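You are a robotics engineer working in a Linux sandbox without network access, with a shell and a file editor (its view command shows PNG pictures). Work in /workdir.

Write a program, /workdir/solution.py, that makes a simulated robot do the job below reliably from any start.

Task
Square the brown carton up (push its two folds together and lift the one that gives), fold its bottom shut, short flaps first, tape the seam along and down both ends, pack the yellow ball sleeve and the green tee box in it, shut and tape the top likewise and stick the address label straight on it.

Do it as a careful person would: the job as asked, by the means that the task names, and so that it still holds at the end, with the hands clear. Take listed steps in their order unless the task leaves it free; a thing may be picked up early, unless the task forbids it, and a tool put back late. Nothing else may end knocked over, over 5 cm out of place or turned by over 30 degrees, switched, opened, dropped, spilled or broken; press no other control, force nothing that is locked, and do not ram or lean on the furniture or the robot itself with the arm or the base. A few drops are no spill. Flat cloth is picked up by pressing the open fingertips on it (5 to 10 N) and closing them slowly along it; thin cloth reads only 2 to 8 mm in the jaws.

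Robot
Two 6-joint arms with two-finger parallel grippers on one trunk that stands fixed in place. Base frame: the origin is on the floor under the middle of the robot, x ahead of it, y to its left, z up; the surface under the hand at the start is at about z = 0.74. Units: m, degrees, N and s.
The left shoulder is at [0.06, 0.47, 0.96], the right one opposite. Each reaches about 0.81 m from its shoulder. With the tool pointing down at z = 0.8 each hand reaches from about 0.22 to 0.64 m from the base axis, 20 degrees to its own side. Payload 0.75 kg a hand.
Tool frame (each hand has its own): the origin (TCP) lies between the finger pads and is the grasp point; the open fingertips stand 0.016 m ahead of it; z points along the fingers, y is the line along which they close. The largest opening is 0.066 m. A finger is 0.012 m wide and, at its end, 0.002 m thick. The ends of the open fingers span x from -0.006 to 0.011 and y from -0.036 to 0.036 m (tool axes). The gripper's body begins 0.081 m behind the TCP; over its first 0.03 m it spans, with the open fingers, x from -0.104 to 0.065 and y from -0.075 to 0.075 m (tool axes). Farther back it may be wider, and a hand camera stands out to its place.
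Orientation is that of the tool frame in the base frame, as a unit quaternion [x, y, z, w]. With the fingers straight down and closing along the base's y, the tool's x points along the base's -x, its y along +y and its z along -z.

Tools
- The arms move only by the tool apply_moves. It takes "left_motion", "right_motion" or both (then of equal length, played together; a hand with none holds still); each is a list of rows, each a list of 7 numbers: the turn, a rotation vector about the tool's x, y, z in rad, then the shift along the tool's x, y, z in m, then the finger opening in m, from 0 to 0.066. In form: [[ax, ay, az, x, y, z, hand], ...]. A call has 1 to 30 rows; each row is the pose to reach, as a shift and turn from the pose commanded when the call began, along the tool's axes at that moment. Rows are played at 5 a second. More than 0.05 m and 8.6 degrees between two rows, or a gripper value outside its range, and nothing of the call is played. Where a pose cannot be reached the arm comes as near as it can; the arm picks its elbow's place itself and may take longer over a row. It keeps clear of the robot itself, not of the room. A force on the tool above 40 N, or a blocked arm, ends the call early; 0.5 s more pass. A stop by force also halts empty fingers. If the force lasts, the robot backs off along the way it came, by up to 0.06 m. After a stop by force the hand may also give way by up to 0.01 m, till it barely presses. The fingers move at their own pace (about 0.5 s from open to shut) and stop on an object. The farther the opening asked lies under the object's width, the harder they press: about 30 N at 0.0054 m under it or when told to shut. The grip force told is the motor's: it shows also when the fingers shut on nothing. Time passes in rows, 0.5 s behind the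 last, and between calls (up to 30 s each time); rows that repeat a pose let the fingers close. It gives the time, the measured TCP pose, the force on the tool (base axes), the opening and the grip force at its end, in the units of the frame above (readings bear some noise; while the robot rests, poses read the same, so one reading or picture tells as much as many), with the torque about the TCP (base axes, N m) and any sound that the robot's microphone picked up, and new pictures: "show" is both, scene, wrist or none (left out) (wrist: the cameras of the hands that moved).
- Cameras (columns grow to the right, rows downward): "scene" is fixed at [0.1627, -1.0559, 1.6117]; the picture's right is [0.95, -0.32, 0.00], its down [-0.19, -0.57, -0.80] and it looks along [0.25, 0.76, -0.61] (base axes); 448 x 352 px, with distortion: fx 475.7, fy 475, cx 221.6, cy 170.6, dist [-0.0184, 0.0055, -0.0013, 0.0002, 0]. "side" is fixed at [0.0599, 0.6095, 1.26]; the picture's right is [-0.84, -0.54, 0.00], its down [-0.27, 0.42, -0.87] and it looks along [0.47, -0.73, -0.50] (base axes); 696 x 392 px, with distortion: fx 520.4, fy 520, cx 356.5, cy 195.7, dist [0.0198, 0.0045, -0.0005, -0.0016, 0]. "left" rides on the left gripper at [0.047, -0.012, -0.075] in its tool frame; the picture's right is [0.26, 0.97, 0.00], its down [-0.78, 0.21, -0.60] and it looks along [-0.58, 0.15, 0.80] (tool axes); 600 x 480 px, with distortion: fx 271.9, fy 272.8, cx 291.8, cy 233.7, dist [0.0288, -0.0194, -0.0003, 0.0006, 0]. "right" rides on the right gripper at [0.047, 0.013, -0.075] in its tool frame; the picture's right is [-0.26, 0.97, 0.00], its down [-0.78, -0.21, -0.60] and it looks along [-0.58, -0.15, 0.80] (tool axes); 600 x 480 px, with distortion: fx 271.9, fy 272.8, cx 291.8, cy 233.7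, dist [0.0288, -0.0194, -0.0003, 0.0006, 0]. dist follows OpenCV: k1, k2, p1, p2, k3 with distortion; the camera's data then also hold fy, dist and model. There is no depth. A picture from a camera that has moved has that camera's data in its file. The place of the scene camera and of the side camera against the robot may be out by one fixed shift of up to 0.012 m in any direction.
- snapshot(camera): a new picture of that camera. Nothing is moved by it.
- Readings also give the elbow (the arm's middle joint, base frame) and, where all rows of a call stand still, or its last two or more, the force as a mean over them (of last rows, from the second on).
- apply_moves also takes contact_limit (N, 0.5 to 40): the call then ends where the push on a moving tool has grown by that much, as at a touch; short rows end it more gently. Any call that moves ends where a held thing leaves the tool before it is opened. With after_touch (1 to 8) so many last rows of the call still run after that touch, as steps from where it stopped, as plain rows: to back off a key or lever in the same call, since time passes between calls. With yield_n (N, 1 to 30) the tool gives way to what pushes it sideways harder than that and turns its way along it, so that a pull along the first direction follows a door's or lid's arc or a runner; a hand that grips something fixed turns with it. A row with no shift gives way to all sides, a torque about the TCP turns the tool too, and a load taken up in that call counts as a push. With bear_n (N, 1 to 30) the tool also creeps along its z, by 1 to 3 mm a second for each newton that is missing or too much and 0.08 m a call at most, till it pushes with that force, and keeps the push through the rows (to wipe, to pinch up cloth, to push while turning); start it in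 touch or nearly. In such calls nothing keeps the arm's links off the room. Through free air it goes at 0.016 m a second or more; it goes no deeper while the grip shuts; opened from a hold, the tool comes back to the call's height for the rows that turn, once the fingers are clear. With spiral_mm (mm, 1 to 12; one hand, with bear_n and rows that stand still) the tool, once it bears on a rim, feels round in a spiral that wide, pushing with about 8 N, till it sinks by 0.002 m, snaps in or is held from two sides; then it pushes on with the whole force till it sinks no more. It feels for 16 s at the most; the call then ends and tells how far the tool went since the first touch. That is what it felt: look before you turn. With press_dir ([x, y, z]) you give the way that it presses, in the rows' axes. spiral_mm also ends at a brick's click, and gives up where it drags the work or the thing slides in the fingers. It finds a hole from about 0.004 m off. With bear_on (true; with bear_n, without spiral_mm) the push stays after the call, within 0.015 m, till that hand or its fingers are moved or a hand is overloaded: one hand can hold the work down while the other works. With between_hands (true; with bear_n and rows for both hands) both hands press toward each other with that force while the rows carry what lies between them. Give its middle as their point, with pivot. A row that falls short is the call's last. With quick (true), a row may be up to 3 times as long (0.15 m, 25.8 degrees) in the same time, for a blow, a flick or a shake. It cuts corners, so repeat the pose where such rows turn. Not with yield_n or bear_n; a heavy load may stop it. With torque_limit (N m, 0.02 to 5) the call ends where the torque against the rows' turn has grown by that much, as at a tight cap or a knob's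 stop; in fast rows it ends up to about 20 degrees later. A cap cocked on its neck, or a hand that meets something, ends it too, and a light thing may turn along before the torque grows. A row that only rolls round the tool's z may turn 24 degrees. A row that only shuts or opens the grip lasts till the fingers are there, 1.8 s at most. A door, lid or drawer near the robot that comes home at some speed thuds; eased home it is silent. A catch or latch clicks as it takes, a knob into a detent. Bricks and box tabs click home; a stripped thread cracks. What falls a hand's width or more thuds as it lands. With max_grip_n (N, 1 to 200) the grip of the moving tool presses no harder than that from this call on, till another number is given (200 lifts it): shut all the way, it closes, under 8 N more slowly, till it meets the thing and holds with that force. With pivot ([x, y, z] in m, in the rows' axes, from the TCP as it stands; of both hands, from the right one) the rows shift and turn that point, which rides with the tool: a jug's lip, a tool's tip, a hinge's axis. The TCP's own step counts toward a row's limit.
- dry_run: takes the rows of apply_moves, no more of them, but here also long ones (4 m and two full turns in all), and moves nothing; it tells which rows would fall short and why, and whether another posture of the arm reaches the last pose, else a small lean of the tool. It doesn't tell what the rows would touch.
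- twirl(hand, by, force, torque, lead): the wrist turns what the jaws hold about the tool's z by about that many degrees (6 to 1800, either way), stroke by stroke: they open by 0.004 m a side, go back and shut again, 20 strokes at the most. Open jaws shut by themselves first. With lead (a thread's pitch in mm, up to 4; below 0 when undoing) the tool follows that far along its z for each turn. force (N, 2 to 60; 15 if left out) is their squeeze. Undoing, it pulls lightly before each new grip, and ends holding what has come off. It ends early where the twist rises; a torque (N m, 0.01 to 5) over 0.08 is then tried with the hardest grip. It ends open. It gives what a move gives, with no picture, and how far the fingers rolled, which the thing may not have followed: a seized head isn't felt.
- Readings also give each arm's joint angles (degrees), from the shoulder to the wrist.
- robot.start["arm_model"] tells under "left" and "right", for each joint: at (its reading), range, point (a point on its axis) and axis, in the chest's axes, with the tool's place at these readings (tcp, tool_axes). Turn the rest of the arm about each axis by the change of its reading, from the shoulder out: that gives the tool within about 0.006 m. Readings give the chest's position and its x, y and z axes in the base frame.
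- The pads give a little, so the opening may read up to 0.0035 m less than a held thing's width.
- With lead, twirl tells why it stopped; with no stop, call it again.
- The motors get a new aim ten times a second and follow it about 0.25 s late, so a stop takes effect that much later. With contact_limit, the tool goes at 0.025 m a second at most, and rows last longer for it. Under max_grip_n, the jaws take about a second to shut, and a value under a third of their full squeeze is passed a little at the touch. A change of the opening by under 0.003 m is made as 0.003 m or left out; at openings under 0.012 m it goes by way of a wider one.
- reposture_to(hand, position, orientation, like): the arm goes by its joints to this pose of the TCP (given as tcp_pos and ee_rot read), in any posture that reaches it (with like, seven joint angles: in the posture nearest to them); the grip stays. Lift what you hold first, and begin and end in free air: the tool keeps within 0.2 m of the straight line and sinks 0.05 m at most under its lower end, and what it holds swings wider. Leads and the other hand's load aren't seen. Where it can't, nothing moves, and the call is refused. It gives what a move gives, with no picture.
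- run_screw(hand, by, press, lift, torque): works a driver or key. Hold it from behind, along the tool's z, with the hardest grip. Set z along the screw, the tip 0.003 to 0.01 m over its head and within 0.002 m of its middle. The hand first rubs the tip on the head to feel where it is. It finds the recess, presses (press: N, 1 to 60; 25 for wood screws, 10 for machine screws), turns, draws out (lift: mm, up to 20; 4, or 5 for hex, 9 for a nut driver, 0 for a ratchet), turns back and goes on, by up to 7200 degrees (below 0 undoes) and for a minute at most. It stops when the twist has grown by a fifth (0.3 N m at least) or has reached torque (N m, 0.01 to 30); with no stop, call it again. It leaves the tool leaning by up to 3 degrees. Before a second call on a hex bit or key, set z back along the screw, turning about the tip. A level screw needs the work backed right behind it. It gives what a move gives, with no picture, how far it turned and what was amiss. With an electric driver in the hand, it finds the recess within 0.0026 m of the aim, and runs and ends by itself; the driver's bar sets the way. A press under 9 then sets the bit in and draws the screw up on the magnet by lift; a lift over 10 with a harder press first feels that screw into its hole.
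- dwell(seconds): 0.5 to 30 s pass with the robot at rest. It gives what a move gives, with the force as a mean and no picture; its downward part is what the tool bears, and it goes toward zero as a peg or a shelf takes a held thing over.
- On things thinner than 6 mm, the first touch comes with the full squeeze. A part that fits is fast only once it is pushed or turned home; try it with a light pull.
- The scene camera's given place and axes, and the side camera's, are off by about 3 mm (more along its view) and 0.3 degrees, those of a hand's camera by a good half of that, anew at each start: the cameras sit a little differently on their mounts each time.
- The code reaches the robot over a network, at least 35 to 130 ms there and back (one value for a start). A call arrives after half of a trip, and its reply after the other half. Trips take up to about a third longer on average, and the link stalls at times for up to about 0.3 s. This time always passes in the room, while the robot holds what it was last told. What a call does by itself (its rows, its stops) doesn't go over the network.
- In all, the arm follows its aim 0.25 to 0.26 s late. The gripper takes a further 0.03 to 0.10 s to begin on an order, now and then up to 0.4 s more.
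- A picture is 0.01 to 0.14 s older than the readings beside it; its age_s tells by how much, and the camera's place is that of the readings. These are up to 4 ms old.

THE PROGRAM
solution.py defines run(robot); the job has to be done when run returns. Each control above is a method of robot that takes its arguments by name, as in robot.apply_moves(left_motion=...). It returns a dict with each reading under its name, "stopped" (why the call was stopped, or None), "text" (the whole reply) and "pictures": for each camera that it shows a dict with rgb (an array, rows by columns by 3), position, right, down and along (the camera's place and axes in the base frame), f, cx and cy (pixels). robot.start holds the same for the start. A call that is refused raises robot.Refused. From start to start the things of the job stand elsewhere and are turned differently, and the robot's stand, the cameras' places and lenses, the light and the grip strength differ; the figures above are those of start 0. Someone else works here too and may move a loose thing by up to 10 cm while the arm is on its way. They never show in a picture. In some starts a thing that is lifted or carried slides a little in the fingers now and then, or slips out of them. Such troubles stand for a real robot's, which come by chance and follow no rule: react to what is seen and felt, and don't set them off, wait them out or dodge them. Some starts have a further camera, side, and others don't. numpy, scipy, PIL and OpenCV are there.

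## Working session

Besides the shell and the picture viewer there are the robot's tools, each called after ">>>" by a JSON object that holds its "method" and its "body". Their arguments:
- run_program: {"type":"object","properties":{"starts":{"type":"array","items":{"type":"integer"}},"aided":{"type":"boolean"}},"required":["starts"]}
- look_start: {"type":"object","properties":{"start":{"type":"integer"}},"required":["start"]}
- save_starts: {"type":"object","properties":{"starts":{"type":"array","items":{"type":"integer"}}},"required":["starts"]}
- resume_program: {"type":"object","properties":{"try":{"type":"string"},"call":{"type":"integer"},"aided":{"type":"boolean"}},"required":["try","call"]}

Start 0 reads:
time: 0.0
left_tcp_pos: [0.327, 0.1333, 1.05]
left_ee_rot: [0.003, 1.0, 0.007, -0.004]
left_wrist_force: [-0.8, -0.6, 0.1]
left_ft_torque: [-0.02, -0.01, -0.02]
left_width: 0.066
left_grip_force: 0.0
left_joint angles: [51.6, 14.6, 0.0, 72.6, 0.0, 93.7, 51.3]
left_elbow: [0.1429, 0.3649, 1.235]
right_tcp_pos: [0.362, -0.2084, 0.9962]
right_ee_rot: [-0.002, 1.0, -0.006, -0.005]
right_wrist_force: [0.8, 0.1, 0.7]
right_ft_torque: [0.01, 0.01, 0.03]
right_width: 0.066
right_grip_force: 0.1
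right_joint angles: [41.0, 9.3, 0.0, 90.4, -0.1, 81.2, 40.8]
right_elbow: [0.141, -0.4, 1.247]
chest position: [-0.0001, -0.0, 0.9598]
chest axes: [[1.0, -0.0002, 0.0], [0.0002, 1.0, 0.0], [0.0, 0.0, 1.0]]
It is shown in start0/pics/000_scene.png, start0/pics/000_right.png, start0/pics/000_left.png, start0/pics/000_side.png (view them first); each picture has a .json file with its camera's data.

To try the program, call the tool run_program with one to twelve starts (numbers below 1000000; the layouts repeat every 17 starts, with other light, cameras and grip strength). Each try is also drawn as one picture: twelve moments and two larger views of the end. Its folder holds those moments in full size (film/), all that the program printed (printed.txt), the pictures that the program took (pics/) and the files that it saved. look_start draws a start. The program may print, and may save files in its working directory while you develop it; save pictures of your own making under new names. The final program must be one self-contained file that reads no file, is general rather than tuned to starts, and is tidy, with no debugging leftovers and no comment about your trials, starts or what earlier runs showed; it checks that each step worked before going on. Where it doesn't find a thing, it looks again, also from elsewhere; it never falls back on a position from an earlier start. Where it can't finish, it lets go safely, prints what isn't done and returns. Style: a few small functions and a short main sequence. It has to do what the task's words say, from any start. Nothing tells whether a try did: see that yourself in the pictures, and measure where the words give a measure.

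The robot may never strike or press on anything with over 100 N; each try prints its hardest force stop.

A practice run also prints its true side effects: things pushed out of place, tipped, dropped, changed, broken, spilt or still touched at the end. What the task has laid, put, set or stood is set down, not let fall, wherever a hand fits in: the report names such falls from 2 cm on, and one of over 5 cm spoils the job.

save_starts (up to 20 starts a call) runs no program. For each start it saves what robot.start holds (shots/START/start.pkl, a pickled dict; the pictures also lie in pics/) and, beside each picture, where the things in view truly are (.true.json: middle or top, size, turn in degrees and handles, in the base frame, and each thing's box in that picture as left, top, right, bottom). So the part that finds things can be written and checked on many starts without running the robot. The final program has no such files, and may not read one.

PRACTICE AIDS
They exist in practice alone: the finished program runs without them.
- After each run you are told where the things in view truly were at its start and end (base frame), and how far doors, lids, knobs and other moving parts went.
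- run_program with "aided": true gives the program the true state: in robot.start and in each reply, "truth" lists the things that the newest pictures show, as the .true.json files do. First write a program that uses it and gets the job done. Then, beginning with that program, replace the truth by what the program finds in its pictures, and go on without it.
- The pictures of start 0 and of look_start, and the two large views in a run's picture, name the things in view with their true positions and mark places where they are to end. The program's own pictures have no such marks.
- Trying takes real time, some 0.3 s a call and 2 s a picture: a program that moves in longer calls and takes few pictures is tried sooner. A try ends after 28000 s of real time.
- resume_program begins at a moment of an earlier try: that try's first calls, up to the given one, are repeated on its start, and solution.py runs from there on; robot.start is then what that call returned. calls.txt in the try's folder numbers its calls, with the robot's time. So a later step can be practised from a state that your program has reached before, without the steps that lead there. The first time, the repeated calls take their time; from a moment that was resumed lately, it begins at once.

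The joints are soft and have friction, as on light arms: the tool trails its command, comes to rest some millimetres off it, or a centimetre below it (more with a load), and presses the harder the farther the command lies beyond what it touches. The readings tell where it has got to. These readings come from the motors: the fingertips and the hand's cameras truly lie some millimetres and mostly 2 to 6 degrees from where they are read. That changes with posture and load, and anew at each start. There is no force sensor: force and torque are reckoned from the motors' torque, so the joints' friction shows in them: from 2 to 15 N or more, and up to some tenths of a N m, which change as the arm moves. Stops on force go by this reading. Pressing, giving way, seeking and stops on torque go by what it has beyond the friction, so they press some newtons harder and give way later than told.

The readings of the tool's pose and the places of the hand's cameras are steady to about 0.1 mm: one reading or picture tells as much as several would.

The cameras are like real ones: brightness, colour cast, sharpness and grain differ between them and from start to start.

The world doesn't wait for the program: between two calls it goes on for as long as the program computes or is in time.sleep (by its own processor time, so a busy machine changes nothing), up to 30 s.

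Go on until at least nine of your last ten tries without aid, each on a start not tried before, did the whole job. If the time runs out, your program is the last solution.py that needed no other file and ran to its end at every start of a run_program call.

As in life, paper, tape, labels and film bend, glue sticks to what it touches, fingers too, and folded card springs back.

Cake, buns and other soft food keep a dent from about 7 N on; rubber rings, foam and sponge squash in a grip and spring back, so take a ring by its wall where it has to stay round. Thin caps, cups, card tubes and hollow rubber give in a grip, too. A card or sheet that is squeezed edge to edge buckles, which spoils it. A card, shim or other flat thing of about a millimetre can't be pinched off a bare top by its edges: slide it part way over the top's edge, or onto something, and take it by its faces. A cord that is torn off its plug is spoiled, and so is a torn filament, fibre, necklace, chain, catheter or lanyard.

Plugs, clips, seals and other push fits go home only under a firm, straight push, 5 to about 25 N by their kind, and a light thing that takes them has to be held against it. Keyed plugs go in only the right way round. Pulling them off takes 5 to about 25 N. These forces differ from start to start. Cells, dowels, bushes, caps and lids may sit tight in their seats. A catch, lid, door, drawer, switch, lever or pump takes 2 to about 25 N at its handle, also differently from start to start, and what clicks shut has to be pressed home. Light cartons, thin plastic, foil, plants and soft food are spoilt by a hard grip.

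```bash
cd /workdir; ls -laR . | head -50; nproc; free -g; python3 -c "import numpy, scipy, cv2, PIL; print(numpy.__version__, scipy.__version__, cv2.__version__)"
```

```text
.:
total 16
drwxr-xr-x  4 agent agent 4096 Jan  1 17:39 .
drwxr-xr-x 22 root  root  4096 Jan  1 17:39 ..
drwxr-xr-x  2 agent agent 4096 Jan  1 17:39 pics
drwxr-xr-x  3 agent agent 4096 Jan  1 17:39 start0

./pics:
total 8
drwxr-xr-x 2 agent agent 4096 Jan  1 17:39 .
drwxr-xr-x 4 agent agent 4096 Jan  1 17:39 ..

./start0:
total 12
drwxr-xr-x 3 agent agent 4096 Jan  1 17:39 .
drwxr-xr-x 4 agent agent 4096 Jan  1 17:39 ..
drwxr-xr-x 2 agent agent 4096 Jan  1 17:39 pics

./start0/pics:
total 1344
drwxr-xr-x 2 agent agent   4096 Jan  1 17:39 .
drwxr-xr-x 3 agent agent   4096 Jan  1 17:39 ..
-rw-r--r-- 1 agent agent    275 Jan  1  1970 000_left.json
-rw-r--r-- 1 agent agent 364354 Jan  1  1970 000_left.png
-rw-r--r-- 1 agent agent    280 Jan  1  1970 000_right.json
-rw-r--r-- 1 agent agent 384947 Jan  1  1970 000_right.png
-rw-r--r-- 1 agent agent    277 Jan  1  1970 000_scene.json
-rw-r--r-- 1 agent agent 231290 Jan  1  1970 000_scene.png
-rw-r--r-- 1 agent agent    276 Jan  1  1970 000_side.json
-rw-r--r-- 1 agent agent 364729 Jan  1  1970 000_side.png
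2
               total        used        free      shared  buff/cache   available
Mem:               3           0           3           0           0           3
Swap:              0           0           0
2.3.5 1.16.1 4.12.0
```

View /workdir/start0/pics/000_scene.png

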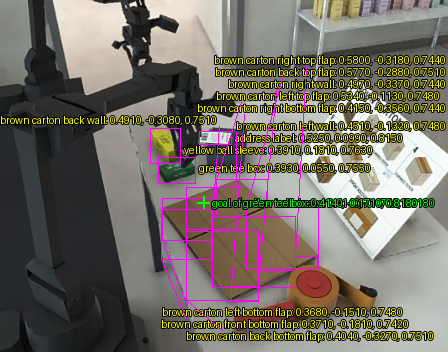

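View /workdir/start0/pics/000_right.png

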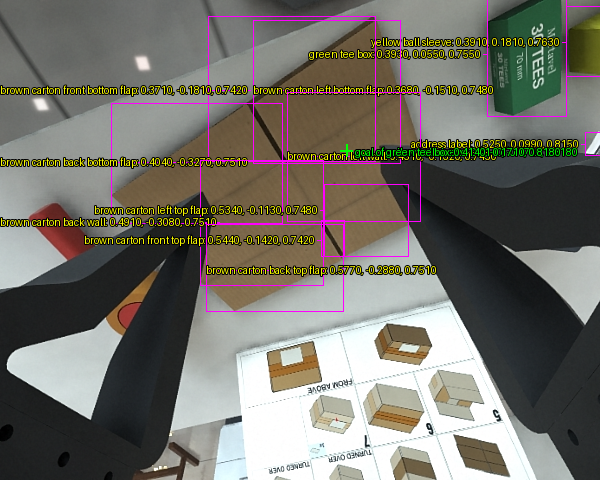

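View /workdir/start0/pics/000_left.png

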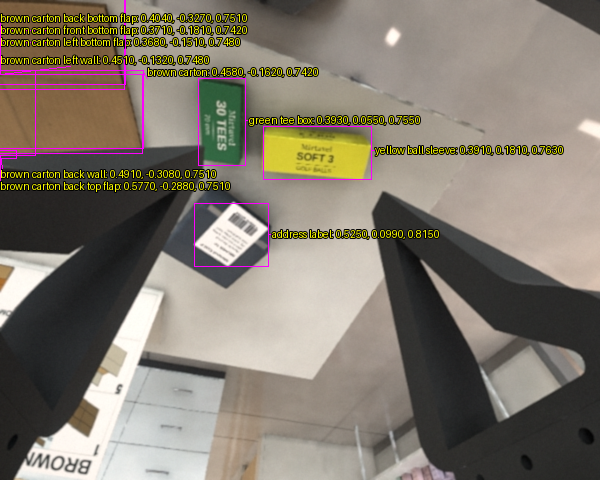

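View /workdir/start0/pics/000_side.png

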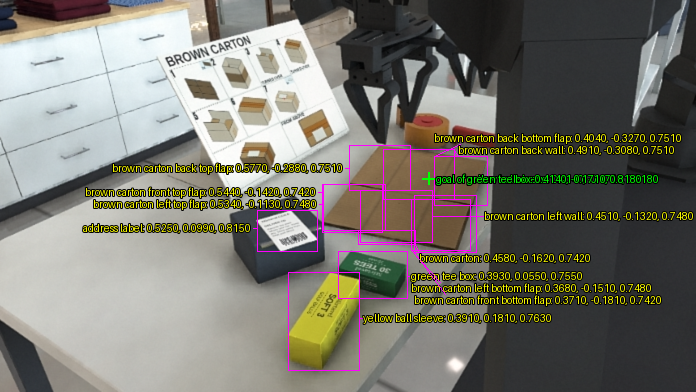

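>>> {"method": "save_starts", "body": {"starts": [0,1,2,3,4,5,6,7,8,9,10,11,12,13,14,15,16]}}

```text
shots/0: start.pkl, pics/000_scene.true.json, pics/000_right.true.json, pics/000_left.true.json, pics/000_side.true.json
shots/1: start.pkl, pics/000_scene.true.json, pics/000_right.true.json, pics/000_left.true.json, pics/000_side.true.json
shots/2: start.pkl, pics/000_scene.true.json, pics/000_right.true.json, pics/000_left.true.json, pics/000_side.true.json
shots/3: start.pkl, pics/000_scene.true.json, pics/000_right.true.json, pics/000_left.true.json, pics/000_side.true.json
shots/4: start.pkl, pics/000_scene.true.json, pics/000_right.true.json, pics/000_left.true.json, pics/000_side.true.json
shots/5: start.pkl, pics/000_scene.true.json, pics/000_right.true.json, pics/000_left.true.json, pics/000_side.true.json
shots/6: start.pkl, pics/000_scene.true.json, pics/000_right.true.json, pics/000_left.true.json, pics/000_side.true.json
shots/7: start.pkl, pics/000_scene.true.json, pics/000_right.true.json, pics/000_left.true.json, pics/000_side.true.json
shots/8: start.pkl, pics/000_scene.true.json, pics/000_right.true.json, pics/000_left.true.json, pics/000_side.true.json
shots/9: start.pkl, pics/000_scene.true.json, pics/000_right.true.json, pics/000_left.true.json, pics/000_side.true.json
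shots/10: start.pkl, pics/000_scene.true.json, pics/000_right.true.json, pics/000_left.true.json, pics/000_side.true.json
shots/11: start.pkl, pics/000_scene.true.json, pics/000_right.true.json, pics/000_left.true.json, pics/000_side.true.json
shots/12: start.pkl, pics/000_scene.true.json, pics/000_right.true.json, pics/000_left.true.json, pics/000_side.true.json
shots/13: start.pkl, pics/000_scene.true.json, pics/000_right.true.json, pics/000_left.true.json, pics/000_side.true.json
shots/14: start.pkl, pics/000_scene.true.json, pics/000_right.true.json, pics/000_left.true.json, pics/000_side.true.json
shots/15: start.pkl, pics/000_scene.true.json, pics/000_right.true.json, pics/000_left.true.json, pics/000_side.true.json
shots/16: start.pkl, pics/000_scene.true.json, pics/000_right.true.json, pics/000_left.true.json, pics/000_side.true.json
```

```bash
cd /workdir; ls shots/0/pics; cat shots/0/pics/000_scene.true.json; echo; cat shots/0/pics/000_scene.json; python3 -c "
import pickle
s=pickle.load(open('shots/0/start.pkl','rb'))
for k,v in s.items():
    if k=='pictures':
        for c,p in v.items(): print(c,{a:(b if a!='rgb' else b.shape) for a,b in p.items()})
    else: print(k,':',v)
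"
```

```text
000_left.json
000_left.png
000_left.true.json
000_right.json
000_right.png
000_right.true.json
000_scene.json
000_scene.png
000_scene.true.json
000_side.json
000_side.png
000_side.true.json
{"time_s": 0.0, "things": [{"name": "brown carton", "centre": [0.458, -0.162, 0.742], "size": [0.21, 0.101, 0.004], "yaw": -77.0, "tilt": 0, "foot_top_z": [0.74, 0.743]}, {"name": "yellow ball sleeve", "centre": [0.391, 0.181, 0.763], "size": [0.135, 0.046, 0.046], "yaw": 102.0, "tilt": 0, "foot_top_z": [0.74, 0.786], "box": [150, 128, 180, 163]}, {"name": "brown carton inside", "top": [0.414, -0.171, 0.818], "size": [0.198, 0.138], "yaw": -77.0}, {"name": "green tee box", "centre": [0.393, 0.055, 0.755], "size": [0.095, 0.05, 0.03], "yaw": 9.0, "tilt": 0, "foot_top_z": [0.74, 0.77], "box": [158, 157, 195, 183]}, {"name": "address label", "centre": [0.525, 0.099, 0.815], "size": [0.06, 0.095, 0.0], "yaw": -116.0, "tilt": 0, "foot_top_z": [0.814, 0.816], "box": [199, 131, 231, 144]}, {"name": "brown carton left bottom flap", "centre": [0.368, -0.151, 0.748], "handles": [[0.344, -0.181, 0.749]], "moves": "turns", "axis": [0.22, -0.97, 0.03], "pivot": [0.405, -0.142, 0.748], "now": 0.0, "shut_open": [90.0, 0.0], "box": [162, 198, 212, 240]}, {"name": "brown carton front bottom flap", "centre": [0.371, -0.181, 0.742], "handles": [[0.334, -0.155, 0.742]], "moves": "turns", "axis": [-0.22, 0.98, 0.0], "pivot": [0.408, -0.173, 0.742], "now": 0.0, "shut_open": [90.0, 0.0], "box": [161, 209, 211, 259]}, {"name": "brown carton left wall", "centre": [0.451, -0.132, 0.748], "moves": "turns", "axis": [-0.98, -0.22, 0.0], "pivot": [0.468, -0.205, 0.749], "now": 2.0, "shut_open": [90.0, 0.0], "box": [186, 187, 243, 229]}, {"name": "brown carton back bottom flap", "centre": [0.404, -0.327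, 0.751], "handles": [[0.383, -0.367, 0.751]], "moves": "turns", "axis": [0.22, -0.98, 0.0], "pivot": [0.441, -0.319, 0.751], "now": 0.0, "shut_open": [90.0, 0.0], "box": [186, 231, 258, 300]}, {"name": "brown carton back wall", "centre": [0.491, -0.308, 0.751], "moves": "turns", "axis": [-0.98, -0.22, 0.0], "pivot": [0.514, -0.41, 0.749], "now": 178.0, "shut_open": [90.0, 0.0], "box": [212, 216, 295, 287]}, {"name": "brown carton right bottom flap", "centre": [0.415, -0.356, 0.744], "handles": [[0.38, -0.339, 0.744]], "moves": "turns", "axis": [-0.22, 0.97, -0.03], "pivot": [0.452, -0.347, 0.744], "now": -0.0, "shut_open": [90.0, 0.0], "box": [231, 286, 258, 301]}, {"name": "brown carton left top flap", "centre": [0.534, -0.113, 0.748], "handles": [[0.563, -0.107, 0.748]], "moves": "turns", "axis": [-0.22, 0.97, -0.03], "pivot": [0.497, -0.122, 0.748], "now": 0.0, "shut_open": [90.0, 0.0], "box": [216, 179, 267, 216]}, {"name": "brown carton right wall", "centre": [0.497, -0.337, 0.744], "moves": "turns", "axis": [-0.98, -0.22, 0.0], "pivot": [0.481, -0.264, 0.743], "now": 2.0, "shut_open": [90.0, 0.0], "box": [259, 270, 293, 287]}, {"name": "brown carton front top flap", "centre": [0.544, -0.142, 0.742], "handles": [[0.573, -0.135, 0.742]], "moves": "turns", "axis": [0.22, -0.98, 0.0], "pivot": [0.507, -0.15, 0.742], "now": 0.0, "shut_open": [90.0, 0.0]}, {"name": "brown carton back top flap", "centre": [0.577, -0.288, 0.751], "handles": [[0.606, -0.282, 0.751]], "moves": "turns", "axis": [-0.22, 0.98, 0.0], "pivot": [0.54, -0.297, 0.751], "now": 0.0, "shut_open": [90.0, 0.0], "box": [246, 207, 318, 268]}, {"name": "brown carton right top flap", "centre": [0.58, -0.318, 0.744], "handles": [[0.609, -0.312, 0.744]], "moves": "turns", "axis": [0.22, -0.97, 0.03], "pivot":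 [0.543, -0.327, 0.744], "now": -0.0, "shut_open": [90.0, 0.0], "box": [295, 256, 317, 268]}]}
{"position": [0.1627, -1.0559, 1.6117], "right": [0.9488, -0.316, 0.0], "down": [-0.1913, -0.5742, -0.7961], "along": [0.2516, 0.7553, -0.6052], "f": 475.7, "cx": 221.6, "cy": 170.6, "fy": 475.0, "dist": [-0.0184, 0.0055, -0.0013, 0.0002, 0], "model": "radial", "age_s": 0.124}stopped : None
text : time: 0.0
left_tcp_pos: [0.327, 0.1333, 1.05]
left_ee_rot: [0.003, 1.0, 0.007, -0.004]
left_wrist_force: [-0.8, -0.6, 0.1]
left_ft_torque: [-0.02, -0.01, -0.02]
left_width: 0.066
left_grip_force: 0.0
left_joint angles: [51.6, 14.6, 0.0, 72.6, 0.0, 93.7, 51.3]
left_elbow: [0.1429, 0.3649, 1.235]
right_tcp_pos: [0.362, -0.2084, 0.9962]
right_ee_rot: [-0.002, 1.0, -0.006, -0.005]
right_wrist_force: [0.8, 0.1, 0.7]
right_ft_torque: [0.01, 0.01, 0.03]
right_width: 0.066
right_grip_force: 0.1
right_joint angles: [41.0, 9.3, 0.0, 90.4, -0.1, 81.2, 40.8]
right_elbow: [0.141, -0.4, 1.247]
chest position: [-0.0001, -0.0, 0.9598]
chest axes: [[1.0, -0.0002, 0.0], [0.0002, 1.0, 0.0], [0.0, 0.0, 1.0]]
time : 0.0
left_tcp_pos : [0.327, 0.1333, 1.05]
left_ee_rot : [0.003, 1.0, 0.007, -0.004]
left_wrist_force : [-0.8, -0.6, 0.1]
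left_ft_torque : [-0.02, -0.01, -0.02]
left_width : 0.066
left_grip_force : 0.0
left_joint angles : [51.6, 14.6, 0.0, 72.6, 0.0, 93.7, 51.3]
left_elbow : [0.1429, 0.3649, 1.235]
right_tcp_pos : [0.362, -0.2084, 0.9962]
right_ee_rot : [-0.002, 1.0, -0.006, -0.005]
right_wrist_force : [0.8, 0.1, 0.7]
right_ft_torque : [0.01, 0.01, 0.03]
right_width : 0.066
right_grip_force : 0.1
right_joint angles : [41.0, 9.3, 0.0, 90.4, -0.1, 81.2, 40.8]
right_elbow : [0.141, -0.4, 1.247]
chest position : [-0.0001, -0.0, 0.9598]
chest axes : [[1.0, -0.0002, 0.0], [0.0002, 1.0, 0.0], [0.0, 0.0, 1.0]]
scene {'position': array([ 0.1627, -1.0559,  1.6117]), 'right': array([ 0.9488, -0.316 ,  0.    ]), 'down': array([-0.1913, -0.5742, -0.7961]), 'along': array([ 0.2516,  0.7553, -0.6052]), 'f': 475.7, 'cx': 221.6, 'cy': 170.6, 'fy': 475.0, 'dist': array([-0.0184,  0.0055, -0.0013,  0.0002,  0.    ]), 'model': 'radial', 'age_s': 0.124, 'rgb': (352, 448, 3)}
right {'position': array([ 0.3158, -0.1945,  1.0717]), 'right': array([ 0.2534,  0.9672, -0.0145]), 'down': array([ 0.7814, -0.1958,  0.5924]), 'along': array([ 0.5702, -0.1615, -0.8054]), 'f': 271.9, 'cx': 291.8, 'cy': 233.7, 'fy': 272.8, 'dist': array([ 0.0288, -0.0194, -0.0003,  0.0006,  0.    ]), 'model': 'radial', 'age_s': 0.108, 'rgb': (480, 600, 3)}
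left {'position': array([0.2804, 0.1206, 1.126 ]), 'right': array([-0.2509,  0.9679,  0.015 ]), 'down': array([0.7818, 0.1934, 0.5928]), 'along': array([ 0.5709,  0.1605, -0.8053]), 'f': 271.9, 'cx': 291.8, 'cy': 233.7, 'fy': 272.8, 'dist': array([ 0.0288, -0.0194, -0.0003,  0.0006,  0.    ]), 'model': 'radial', 'age_s': 0.115, 'rgb': (480, 600, 3)}
side {'position': array([0.0599, 0.6095, 1.26  ]), 'right': array([-0.8396, -0.5433,  0.    ]), 'down': array([-0.2692,  0.4161, -0.8686]), 'along': array([ 0.4719, -0.7292, -0.4956]), 'f': 520.4, 'cx': 356.5, 'cy': 195.7, 'fy': 520.0, 'dist': array([ 0.0198,  0.0045, -0.0005, -0.0016,  0.    ]), 'model': 'radial', 'age_s': 0.099, 'rgb': (392, 696, 3)}
arm_model : {'left': {'at': [51.6, 14.63, 0.0, 72.6, -0.04, 93.74, 51.31], 'range': [[-175.0, 175.0], [-104.0, 70.0], [0.0, 0.0], [2.0, 178.0], [-175.0, 175.0], [-105.0, 126.0], [-175.0, 175.0]], 'point': [[0.06, 0.47, -0.048], [0.06, 0.47, 0.0], [0.06, 0.47, 0.0], [0.1429, 0.3655, 0.2752], [0.2669, 0.2089, 0.2849], [0.329, 0.1306, 0.2898], [0.3279, 0.1321, 0.185]], 'axis': [[0.0, 0.0, -1.0], [0.7837, 0.6211, 0.0], [0.0, 0.0, 0.0], [0.7837, 0.6211, 0.0], [-0.6204, 0.7828, -0.0484], [0.7837, 0.6212, 0.0007], [0.0099, -0.0137, 0.9999]], 'slides': [False, False, False, False, False, False, False], 'tcp': [0.3271, 0.1334, 0.0901], 'tool_axes': [[-0.9999, 0.0042, 0.0092], [0.0043, 0.9999, 0.0136], [-0.0091, 0.0137, -0.9999]]}, 'right': {'at': [41.0, 9.26, 0.0, 90.44, -0.14, 81.2, 40.78], 'range': [[-175.0, 175.0], [-104.0, 70.0], [0.0, 0.0], [2.0, 178.0], [-175.0, 175.0], [-105.0, 126.0], [-175.0, 175.0]], 'point': [[0.06, -0.47, -0.0481], [0.06, -0.47, 0.0], [0.06, -0.47, 0.0], [0.1408, -0.3998, 0.2865], [0.2895, -0.2704, 0.2528], [0.3639, -0.2058, 0.236], [0.3629, -0.207, 0.1313]],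 'axis': [[0.0, 0.0, 1.0], [-0.6561, 0.7547, 0.0], [0.0, 0.0, 0.0], [-0.6561, 0.7547, 0.0], [0.7439, 0.6467, -0.1684], [-0.6564, 0.7544, -0.0024], [-0.0103, -0.0121, -0.9999]], 'slides': [False, False, False, False, False, False, False], 'tcp': [0.362, -0.2082, 0.0363], 'tool_axes': [[-0.9999, -0.0034, 0.0095], [-0.0036, 0.9999, -0.0121], [-0.0095, -0.0121, -0.9999]]}}
```

```bash
cd /workdir; cat > mont.py <<'E'
import sys, cv2, numpy as np
def mont(files, out, cols=4, scale=1.0):
    ims=[cv2.imread(f) for f in files]
    ims=[cv2.resize(i,None,fx=scale,fy=scale,interpolation=cv2.INTER_CUBIC if scale>1 else cv2.INTER_AREA) for i in ims]
    h=max(i.shape[0] for i in ims); w=max(i.shape[1] for i in ims)
    rows=(len(ims)+cols-1)//cols
    M=np.zeros((rows*h,cols*w,3),np.uint8)
    for k,i in enumerate(ims):
        r,c=divmod(k,cols)
        M[r*h:r*h+i.shape[0],c*w:c*w+i.shape[1]]=i
        cv2.putText(M,'/'.join(files[k].split('/')[-3:])[-30:],(c*w+3,r*h+14),0,0.45,(0,0,255),1)
    cv2.imwrite(out,M)
if __name__=='__main__':
    mont(sys.argv[4:],sys.argv[1],int(sys.argv[2]),float(sys.argv[3]))
E
mkdir -p v; python3 mont.py v/a.png 4 1 $(for i in 0 1 2 3 4 5 6 7 8 9 10 11; do echo shots/$i/pics/000_scene.png; done)
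python3 mont.py v/b.png 1 2.5 shots/0/pics/000_side.png
python3 mont.py v/c.png 1 2.5 shots/0/pics/000_right.png
python3 - <<'E'
import json,glob
for s in range(17):
    d={}
    for f in glob.glob(f'shots/{s}/pics/*.true.json'):
        for t in json.load(open(f))['things']: d[t['name']]=t
    print(s)
    for n,t in d.items():
        if 'flap' in n or 'wall' in n: continue
        print('  ',n,{k:v for k,v in t.items() if k not in('name','box')})
E
```

```text
0
   brown carton {'centre': [0.458, -0.162, 0.742], 'size': [0.21, 0.101, 0.004], 'yaw': -77.0, 'tilt': 0, 'foot_top_z': [0.74, 0.743]}
   yellow ball sleeve {'centre': [0.391, 0.181, 0.763], 'size': [0.135, 0.046, 0.046], 'yaw': 102.0, 'tilt': 0, 'foot_top_z': [0.74, 0.786]}
   brown carton inside {'top': [0.414, -0.171, 0.818], 'size': [0.198, 0.138], 'yaw': -77.0}
   green tee box {'centre': [0.393, 0.055, 0.755], 'size': [0.095, 0.05, 0.03], 'yaw': 9.0, 'tilt': 0, 'foot_top_z': [0.74, 0.77]}
   address label {'centre': [0.525, 0.099, 0.815], 'size': [0.06, 0.095, 0.0], 'yaw': -116.0, 'tilt': 0, 'foot_top_z': [0.814, 0.816]}
1
   brown carton {'centre': [0.398, -0.217, 0.742], 'size': [0.21, 0.101, 0.004], 'yaw': -58.0, 'tilt': 0, 'foot_top_z': [0.74, 0.743]}
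   yellow ball sleeve {'centre': [0.407, 0.009, 0.763], 'size': [0.135, 0.046, 0.046], 'yaw': 156.0, 'tilt': 0, 'foot_top_z': [0.74, 0.786]}
   brown carton inside {'top': [0.36, -0.241, 0.818], 'size': [0.198, 0.138], 'yaw': -58.0}
   green tee box {'centre': [0.398, 0.155, 0.755], 'size': [0.095, 0.05, 0.03], 'yaw': 121.0, 'tilt': 0, 'foot_top_z': [0.74, 0.77]}
   address label {'centre': [0.556, 0.024, 0.815], 'size': [0.06, 0.095, 0.0], 'yaw': -75.0, 'tilt': 0, 'foot_top_z': [0.814, 0.816]}
   label feeder {'centre': [0.59, 0.033, 0.777], 'size': [0.12, 0.118, 0.075], 'yaw': -75.0, 'tilt': 0, 'foot_top_z': [0.74, 0.815]}
   red tape gun {'centre': [0.435, -0.581, 0.769], 'size': [0.307, 0.125, 0.058], 'yaw': 14.0, 'tilt': 0, 'foot_top_z': [0.74, 0.798], 'handles': [[0.349, -0.62, 0.769]]}
2
   brown carton {'centre': [0.462, -0.1, 0.742], 'size': [0.21, 0.101, 0.004], 'yaw': -105.0, 'tilt': 0, 'foot_top_z': [0.74, 0.743]}
   yellow ball sleeve {'centre': [0.345, 0.113, 0.763], 'size': [0.135, 0.046, 0.046], 'yaw': 105.0, 'tilt': 0, 'foot_top_z': [0.74, 0.786]}
   brown carton inside {'top': [0.419, -0.088, 0.818], 'size': [0.198, 0.138], 'yaw': -105.0}
   green tee box {'centre': [0.462, 0.095, 0.755], 'size': [0.095, 0.05, 0.03], 'yaw': 88.0, 'tilt': 0, 'foot_top_z': [0.74, 0.77]}
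   address label {'centre': [0.522, 0.264, 0.815], 'size': [0.06, 0.095, 0.0], 'yaw': -89.0, 'tilt': 0, 'foot_top_z': [0.814, 0.816]}
   label feeder {'centre': [0.558, 0.265, 0.777], 'size': [0.12, 0.118, 0.075], 'yaw': -89.0, 'tilt': 0, 'foot_top_z': [0.74, 0.815]}
3
   brown carton {'centre': [0.513, -0.203, 0.742], 'size': [0.21, 0.101, 0.004], 'yaw': -71.0, 'tilt': 0, 'foot_top_z': [0.74, 0.743]}
   yellow ball sleeve {'centre': [0.392, 0.049, 0.763], 'size': [0.135, 0.046, 0.046], 'yaw': 103.0, 'tilt': 0, 'foot_top_z': [0.74, 0.786]}
   brown carton inside {'top': [0.471, -0.217, 0.818], 'size': [0.198, 0.138], 'yaw': -71.0}
   green tee box {'centre': [0.508, 0.063, 0.755], 'size': [0.095, 0.05, 0.03], 'yaw': 39.0, 'tilt': 0, 'foot_top_z': [0.74, 0.77]}
   address label {'centre': [0.613, 0.077, 0.815], 'size': [0.06, 0.095, 0.0], 'yaw': -98.0, 'tilt': 0, 'foot_top_z': [0.814, 0.816]}
4
   brown carton {'centre': [0.461, -0.156, 0.742], 'size': [0.21, 0.101, 0.004], 'yaw': -123.0, 'tilt': 0, 'foot_top_z': [0.74, 0.743]}
   yellow ball sleeve {'centre': [0.33, 0.104, 0.763], 'size': [0.135, 0.046, 0.046], 'yaw': 106.0, 'tilt': 0, 'foot_top_z': [0.74, 0.786]}
   brown carton inside {'top': [0.424, -0.131, 0.818], 'size': [0.198, 0.138], 'yaw': -123.0}
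   green tee box {'centre': [0.466, 0.112, 0.755], 'size': [0.095, 0.05, 0.03], 'yaw': 16.0, 'tilt': 0, 'foot_top_z': [0.74, 0.77]}
   address label {'centre': [0.589, 0.095, 0.815], 'size': [0.06, 0.095, 0.0], 'yaw': -63.0, 'tilt': 0, 'foot_top_z': [0.814, 0.816]}
5
   brown carton {'centre': [0.482, -0.173, 0.742], 'size': [0.21, 0.101, 0.004], 'yaw': -90.0, 'tilt': 0, 'foot_top_z': [0.74, 0.743]}
   yellow ball sleeve {'centre': [0.285, 0.143, 0.763], 'size': [0.135, 0.046, 0.046], 'yaw': -111.0, 'tilt': 0, 'foot_top_z': [0.74, 0.786]}
   brown carton inside {'top': [0.437, -0.173, 0.818], 'size': [0.198, 0.138], 'yaw': -90.0}
   green tee box {'centre': [0.378, 0.068, 0.755], 'size': [0.095, 0.05, 0.03], 'yaw': 93.0, 'tilt': 0, 'foot_top_z': [0.74, 0.77]}
   address label {'centre': [0.489, 0.018, 0.815], 'size': [0.06, 0.095, 0.0], 'yaw': -87.0, 'tilt': 0, 'foot_top_z': [0.814, 0.816]}
   label feeder {'centre': [0.524, 0.019, 0.777], 'size': [0.12, 0.118, 0.075], 'yaw': -87.0, 'tilt': 0, 'foot_top_z': [0.74, 0.815]}
6
   brown carton {'centre': [0.478, -0.213, 0.742], 'size': [0.21, 0.101, 0.004], 'yaw': -112.0, 'tilt': 0, 'foot_top_z': [0.74, 0.743]}
   yellow ball sleeve {'centre': [0.314, 0.039, 0.763], 'size': [0.135, 0.046, 0.046], 'yaw': -45.0, 'tilt': 0, 'foot_top_z': [0.74, 0.786]}
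   brown carton inside {'top': [0.437, -0.196, 0.818], 'size': [0.198, 0.138], 'yaw': -112.0}
   green tee box {'centre': [0.459, 0.028, 0.755], 'size': [0.095, 0.05, 0.03], 'yaw': 68.0, 'tilt': 0, 'foot_top_z': [0.74, 0.77]}
   address label {'centre': [0.562, -0.001, 0.815], 'size': [0.06, 0.095, 0.0], 'yaw': -99.0, 'tilt': 0, 'foot_top_z': [0.814, 0.816]}
7
   brown carton {'centre': [0.456, -0.105, 0.742], 'size': [0.21, 0.101, 0.004], 'yaw': -114.0, 'tilt': 0, 'foot_top_z': [0.74, 0.743]}
   yellow ball sleeve {'centre': [0.322, 0.142, 0.763], 'size': [0.135, 0.046, 0.046], 'yaw': 96.0, 'tilt': 0, 'foot_top_z': [0.74, 0.786]}
   brown carton inside {'top': [0.415, -0.087, 0.818], 'size': [0.198, 0.138], 'yaw': -114.0}
   green tee box {'centre': [0.432, 0.183, 0.755], 'size': [0.095, 0.05, 0.03], 'yaw': 52.0, 'tilt': 0, 'foot_top_z': [0.74, 0.77]}
   address label {'centre': [0.567, 0.15, 0.815], 'size': [0.06, 0.095, 0.0], 'yaw': -108.0, 'tilt': 0, 'foot_top_z': [0.814, 0.816]}
8
   brown carton {'centre': [0.4, -0.174, 0.742], 'size': [0.21, 0.101, 0.004], 'yaw': -71.0, 'tilt': 0, 'foot_top_z': [0.74, 0.743]}
   yellow ball sleeve {'centre': [0.339, 0.072, 0.763], 'size': [0.135, 0.046, 0.046], 'yaw': 125.0, 'tilt': 0, 'foot_top_z': [0.74, 0.786]}
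   brown carton inside {'top': [0.358, -0.188, 0.818], 'size': [0.198, 0.138], 'yaw': -71.0}
   green tee box {'centre': [0.491, 0.137, 0.755], 'size': [0.095, 0.05, 0.03], 'yaw': -112.0, 'tilt': 0, 'foot_top_z': [0.74, 0.77]}
   address label {'centre': [0.624, 0.046, 0.815], 'size': [0.06, 0.095, 0.0], 'yaw': -103.0, 'tilt': 0, 'foot_top_z': [0.814, 0.816]}
   label feeder {'centre': [0.659, 0.038, 0.777], 'size': [0.12, 0.118, 0.075], 'yaw': -103.0, 'tilt': 0, 'foot_top_z': [0.74, 0.815]}
9
   brown carton {'centre': [0.431, -0.163, 0.742], 'size': [0.21, 0.101, 0.004], 'yaw': -44.0, 'tilt': 0, 'foot_top_z': [0.74, 0.743]}
   yellow ball sleeve {'centre': [0.385, 0.072, 0.763], 'size': [0.135, 0.046, 0.046], 'yaw': 43.0, 'tilt': 0, 'foot_top_z': [0.74, 0.786]}
   brown carton inside {'top': [0.4, -0.196, 0.818], 'size': [0.198, 0.138], 'yaw': -44.0}
   green tee box {'centre': [0.45, 0.198, 0.755], 'size': [0.095, 0.05, 0.03], 'yaw': -152.0, 'tilt': 0, 'foot_top_z': [0.74, 0.77]}
   address label {'centre': [0.536, 0.065, 0.815], 'size': [0.06, 0.095, 0.0], 'yaw': -113.0, 'tilt': 0, 'foot_top_z': [0.814, 0.816]}
   label feeder {'centre': [0.568, 0.051, 0.777], 'size': [0.12, 0.118, 0.075], 'yaw': -113.0, 'tilt': 0, 'foot_top_z': [0.74, 0.815]}
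10
   brown carton {'centre': [0.44, -0.148, 0.742], 'size': [0.21, 0.101, 0.004], 'yaw': -81.0, 'tilt': 0, 'foot_top_z': [0.74, 0.743]}
   yellow ball sleeve {'centre': [0.368, 0.134, 0.763], 'size': [0.135, 0.046, 0.046], 'yaw': 90.0, 'tilt': 0, 'foot_top_z': [0.74, 0.786]}
   brown carton inside {'top': [0.396, -0.155, 0.818], 'size': [0.198, 0.138], 'yaw': -81.0}
   green tee box {'centre': [0.479, 0.145, 0.755], 'size': [0.095, 0.05, 0.03], 'yaw': 175.0, 'tilt': 0, 'foot_top_z': [0.74, 0.77]}
   address label {'centre': [0.586, 0.138, 0.815], 'size': [0.06, 0.095, 0.0], 'yaw': -73.0, 'tilt': 0, 'foot_top_z': [0.814, 0.816]}
   label feeder {'centre': [0.62, 0.148, 0.777], 'size': [0.12, 0.118, 0.075], 'yaw': -73.0, 'tilt': 0, 'foot_top_z': [0.74, 0.815]}
11
   brown carton {'centre': [0.453, -0.085, 0.742], 'size': [0.21, 0.101, 0.004], 'yaw': -107.0, 'tilt': 0, 'foot_top_z': [0.74, 0.743]}
   yellow ball sleeve {'centre': [0.318, 0.071, 0.763], 'size': [0.135, 0.046, 0.046], 'yaw': 82.0, 'tilt': 0, 'foot_top_z': [0.74, 0.786]}
   brown carton inside {'top': [0.41, -0.072, 0.818], 'size': [0.198, 0.138], 'yaw': -107.0}
   green tee box {'centre': [0.419, 0.137, 0.755], 'size': [0.095, 0.05, 0.03], 'yaw': -20.0, 'tilt': 0, 'foot_top_z': [0.74, 0.77]}
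   address label {'centre': [0.529, 0.152, 0.815], 'size': [0.06, 0.095, 0.0], 'yaw': -100.0, 'tilt': 0, 'foot_top_z': [0.814, 0.816]}
   label feeder {'centre': [0.564, 0.146, 0.777], 'size': [0.12, 0.118, 0.075], 'yaw': -100.0, 'tilt': 0, 'foot_top_z': [0.74, 0.815]}
12
   yellow ball sleeve {'centre': [0.369, 0.038, 0.763], 'size': [0.135, 0.046, 0.046], 'yaw': -115.0, 'tilt': 0, 'foot_top_z': [0.74, 0.786]}
   brown carton inside {'top': [0.435, -0.175, 0.818], 'size': [0.198, 0.138], 'yaw': -90.0}
   green tee box {'centre': [0.491, 0.074, 0.755], 'size': [0.095, 0.05, 0.03], 'yaw': -166.0, 'tilt': 0, 'foot_top_z': [0.74, 0.77]}
   address label {'centre': [0.601, 0.08, 0.815], 'size': [0.06, 0.095, 0.0], 'yaw': -90.0, 'tilt': 0, 'foot_top_z': [0.814, 0.816]}
13
   brown carton {'centre': [0.48, -0.225, 0.742], 'size': [0.21, 0.101, 0.004], 'yaw': -90.0, 'tilt': 0, 'foot_top_z': [0.74, 0.743]}
   yellow ball sleeve {'centre': [0.494, 0.112, 0.763], 'size': [0.135, 0.046, 0.046], 'yaw': -171.0, 'tilt': 0, 'foot_top_z': [0.74, 0.786]}
   brown carton inside {'top': [0.435, -0.225, 0.818], 'size': [0.198, 0.138], 'yaw': -90.0}
   green tee box {'centre': [0.455, -0.009, 0.755], 'size': [0.095, 0.05, 0.03], 'yaw': 73.0, 'tilt': 0, 'foot_top_z': [0.74, 0.77]}
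   address label {'centre': [0.601, 0.03, 0.815], 'size': [0.06, 0.095, 0.0], 'yaw': -90.0, 'tilt': 0, 'foot_top_z': [0.814, 0.816]}
14
   brown carton {'centre': [0.502, -0.132, 0.742], 'size': [0.21, 0.101, 0.004], 'yaw': -110.0, 'tilt': 0, 'foot_top_z': [0.74, 0.743]}
   yellow ball sleeve {'centre': [0.363, 0.241, 0.763], 'size': [0.135, 0.046, 0.046], 'yaw': 85.0, 'tilt': 0, 'foot_top_z': [0.74, 0.786]}
   brown carton inside {'top': [0.46, -0.117, 0.818], 'size': [0.198, 0.138], 'yaw': -110.0}
   green tee box {'centre': [0.47, 0.051, 0.755], 'size': [0.095, 0.05, 0.03], 'yaw': -20.0, 'tilt': 0, 'foot_top_z': [0.74, 0.77]}
   address label {'centre': [0.628, 0.082, 0.815], 'size': [0.06, 0.095, 0.0], 'yaw': -66.0, 'tilt': 0, 'foot_top_z': [0.814, 0.816]}
15
   brown carton {'centre': [0.524, -0.236, 0.742], 'size': [0.21, 0.101, 0.004], 'yaw': -68.0, 'tilt': 0, 'foot_top_z': [0.74, 0.743]}
   yellow ball sleeve {'centre': [0.484, 0.138, 0.763], 'size': [0.135, 0.046, 0.046], 'yaw': -47.0, 'tilt': 0, 'foot_top_z': [0.74, 0.786]}
   brown carton inside {'top': [0.483, -0.253, 0.818], 'size': [0.198, 0.138], 'yaw': -68.0}
   green tee box {'centre': [0.446, -0.011, 0.755], 'size': [0.095, 0.05, 0.03], 'yaw': 65.0, 'tilt': 0, 'foot_top_z': [0.74, 0.77]}
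   address label {'centre': [0.628, 0.06, 0.815], 'size': [0.06, 0.095, 0.0], 'yaw': -93.0, 'tilt': 0, 'foot_top_z': [0.814, 0.816]}
   leaflet {'centre': [0.794, -0.279, 0.873], 'size': [0.42, 0.193, 0.265], 'yaw': -72.0, 'tilt': 0, 'foot_top_z': [0.74, 1.005]}
   red tape gun {'centre': [0.562, -0.633, 0.769], 'size': [0.307, 0.125, 0.058], 'yaw': 0.0, 'tilt': 0, 'foot_top_z': [0.74, 0.798], 'handles': [[0.469, -0.65, 0.769]]}
16
   brown carton {'centre': [0.383, -0.335, 0.742], 'size': [0.21, 0.101, 0.004], 'yaw': -61.0, 'tilt': 0, 'foot_top_z': [0.74, 0.743]}
   yellow ball sleeve {'centre': [0.389, 0.079, 0.763], 'size': [0.135, 0.046, 0.046], 'yaw': -120.0, 'tilt': 0, 'foot_top_z': [0.74, 0.786]}
   brown carton inside {'top': [0.344, -0.357, 0.818], 'size': [0.198, 0.138], 'yaw': -61.0}
   green tee box {'centre': [0.513, -0.139, 0.755], 'size': [0.095, 0.05, 0.03], 'yaw': 81.0, 'tilt': 0, 'foot_top_z': [0.74, 0.77]}
   address label {'centre': [0.604, -0.099, 0.815], 'size': [0.06, 0.095, 0.0], 'yaw': -81.0, 'tilt': 0, 'foot_top_z': [0.814, 0.816]}
```

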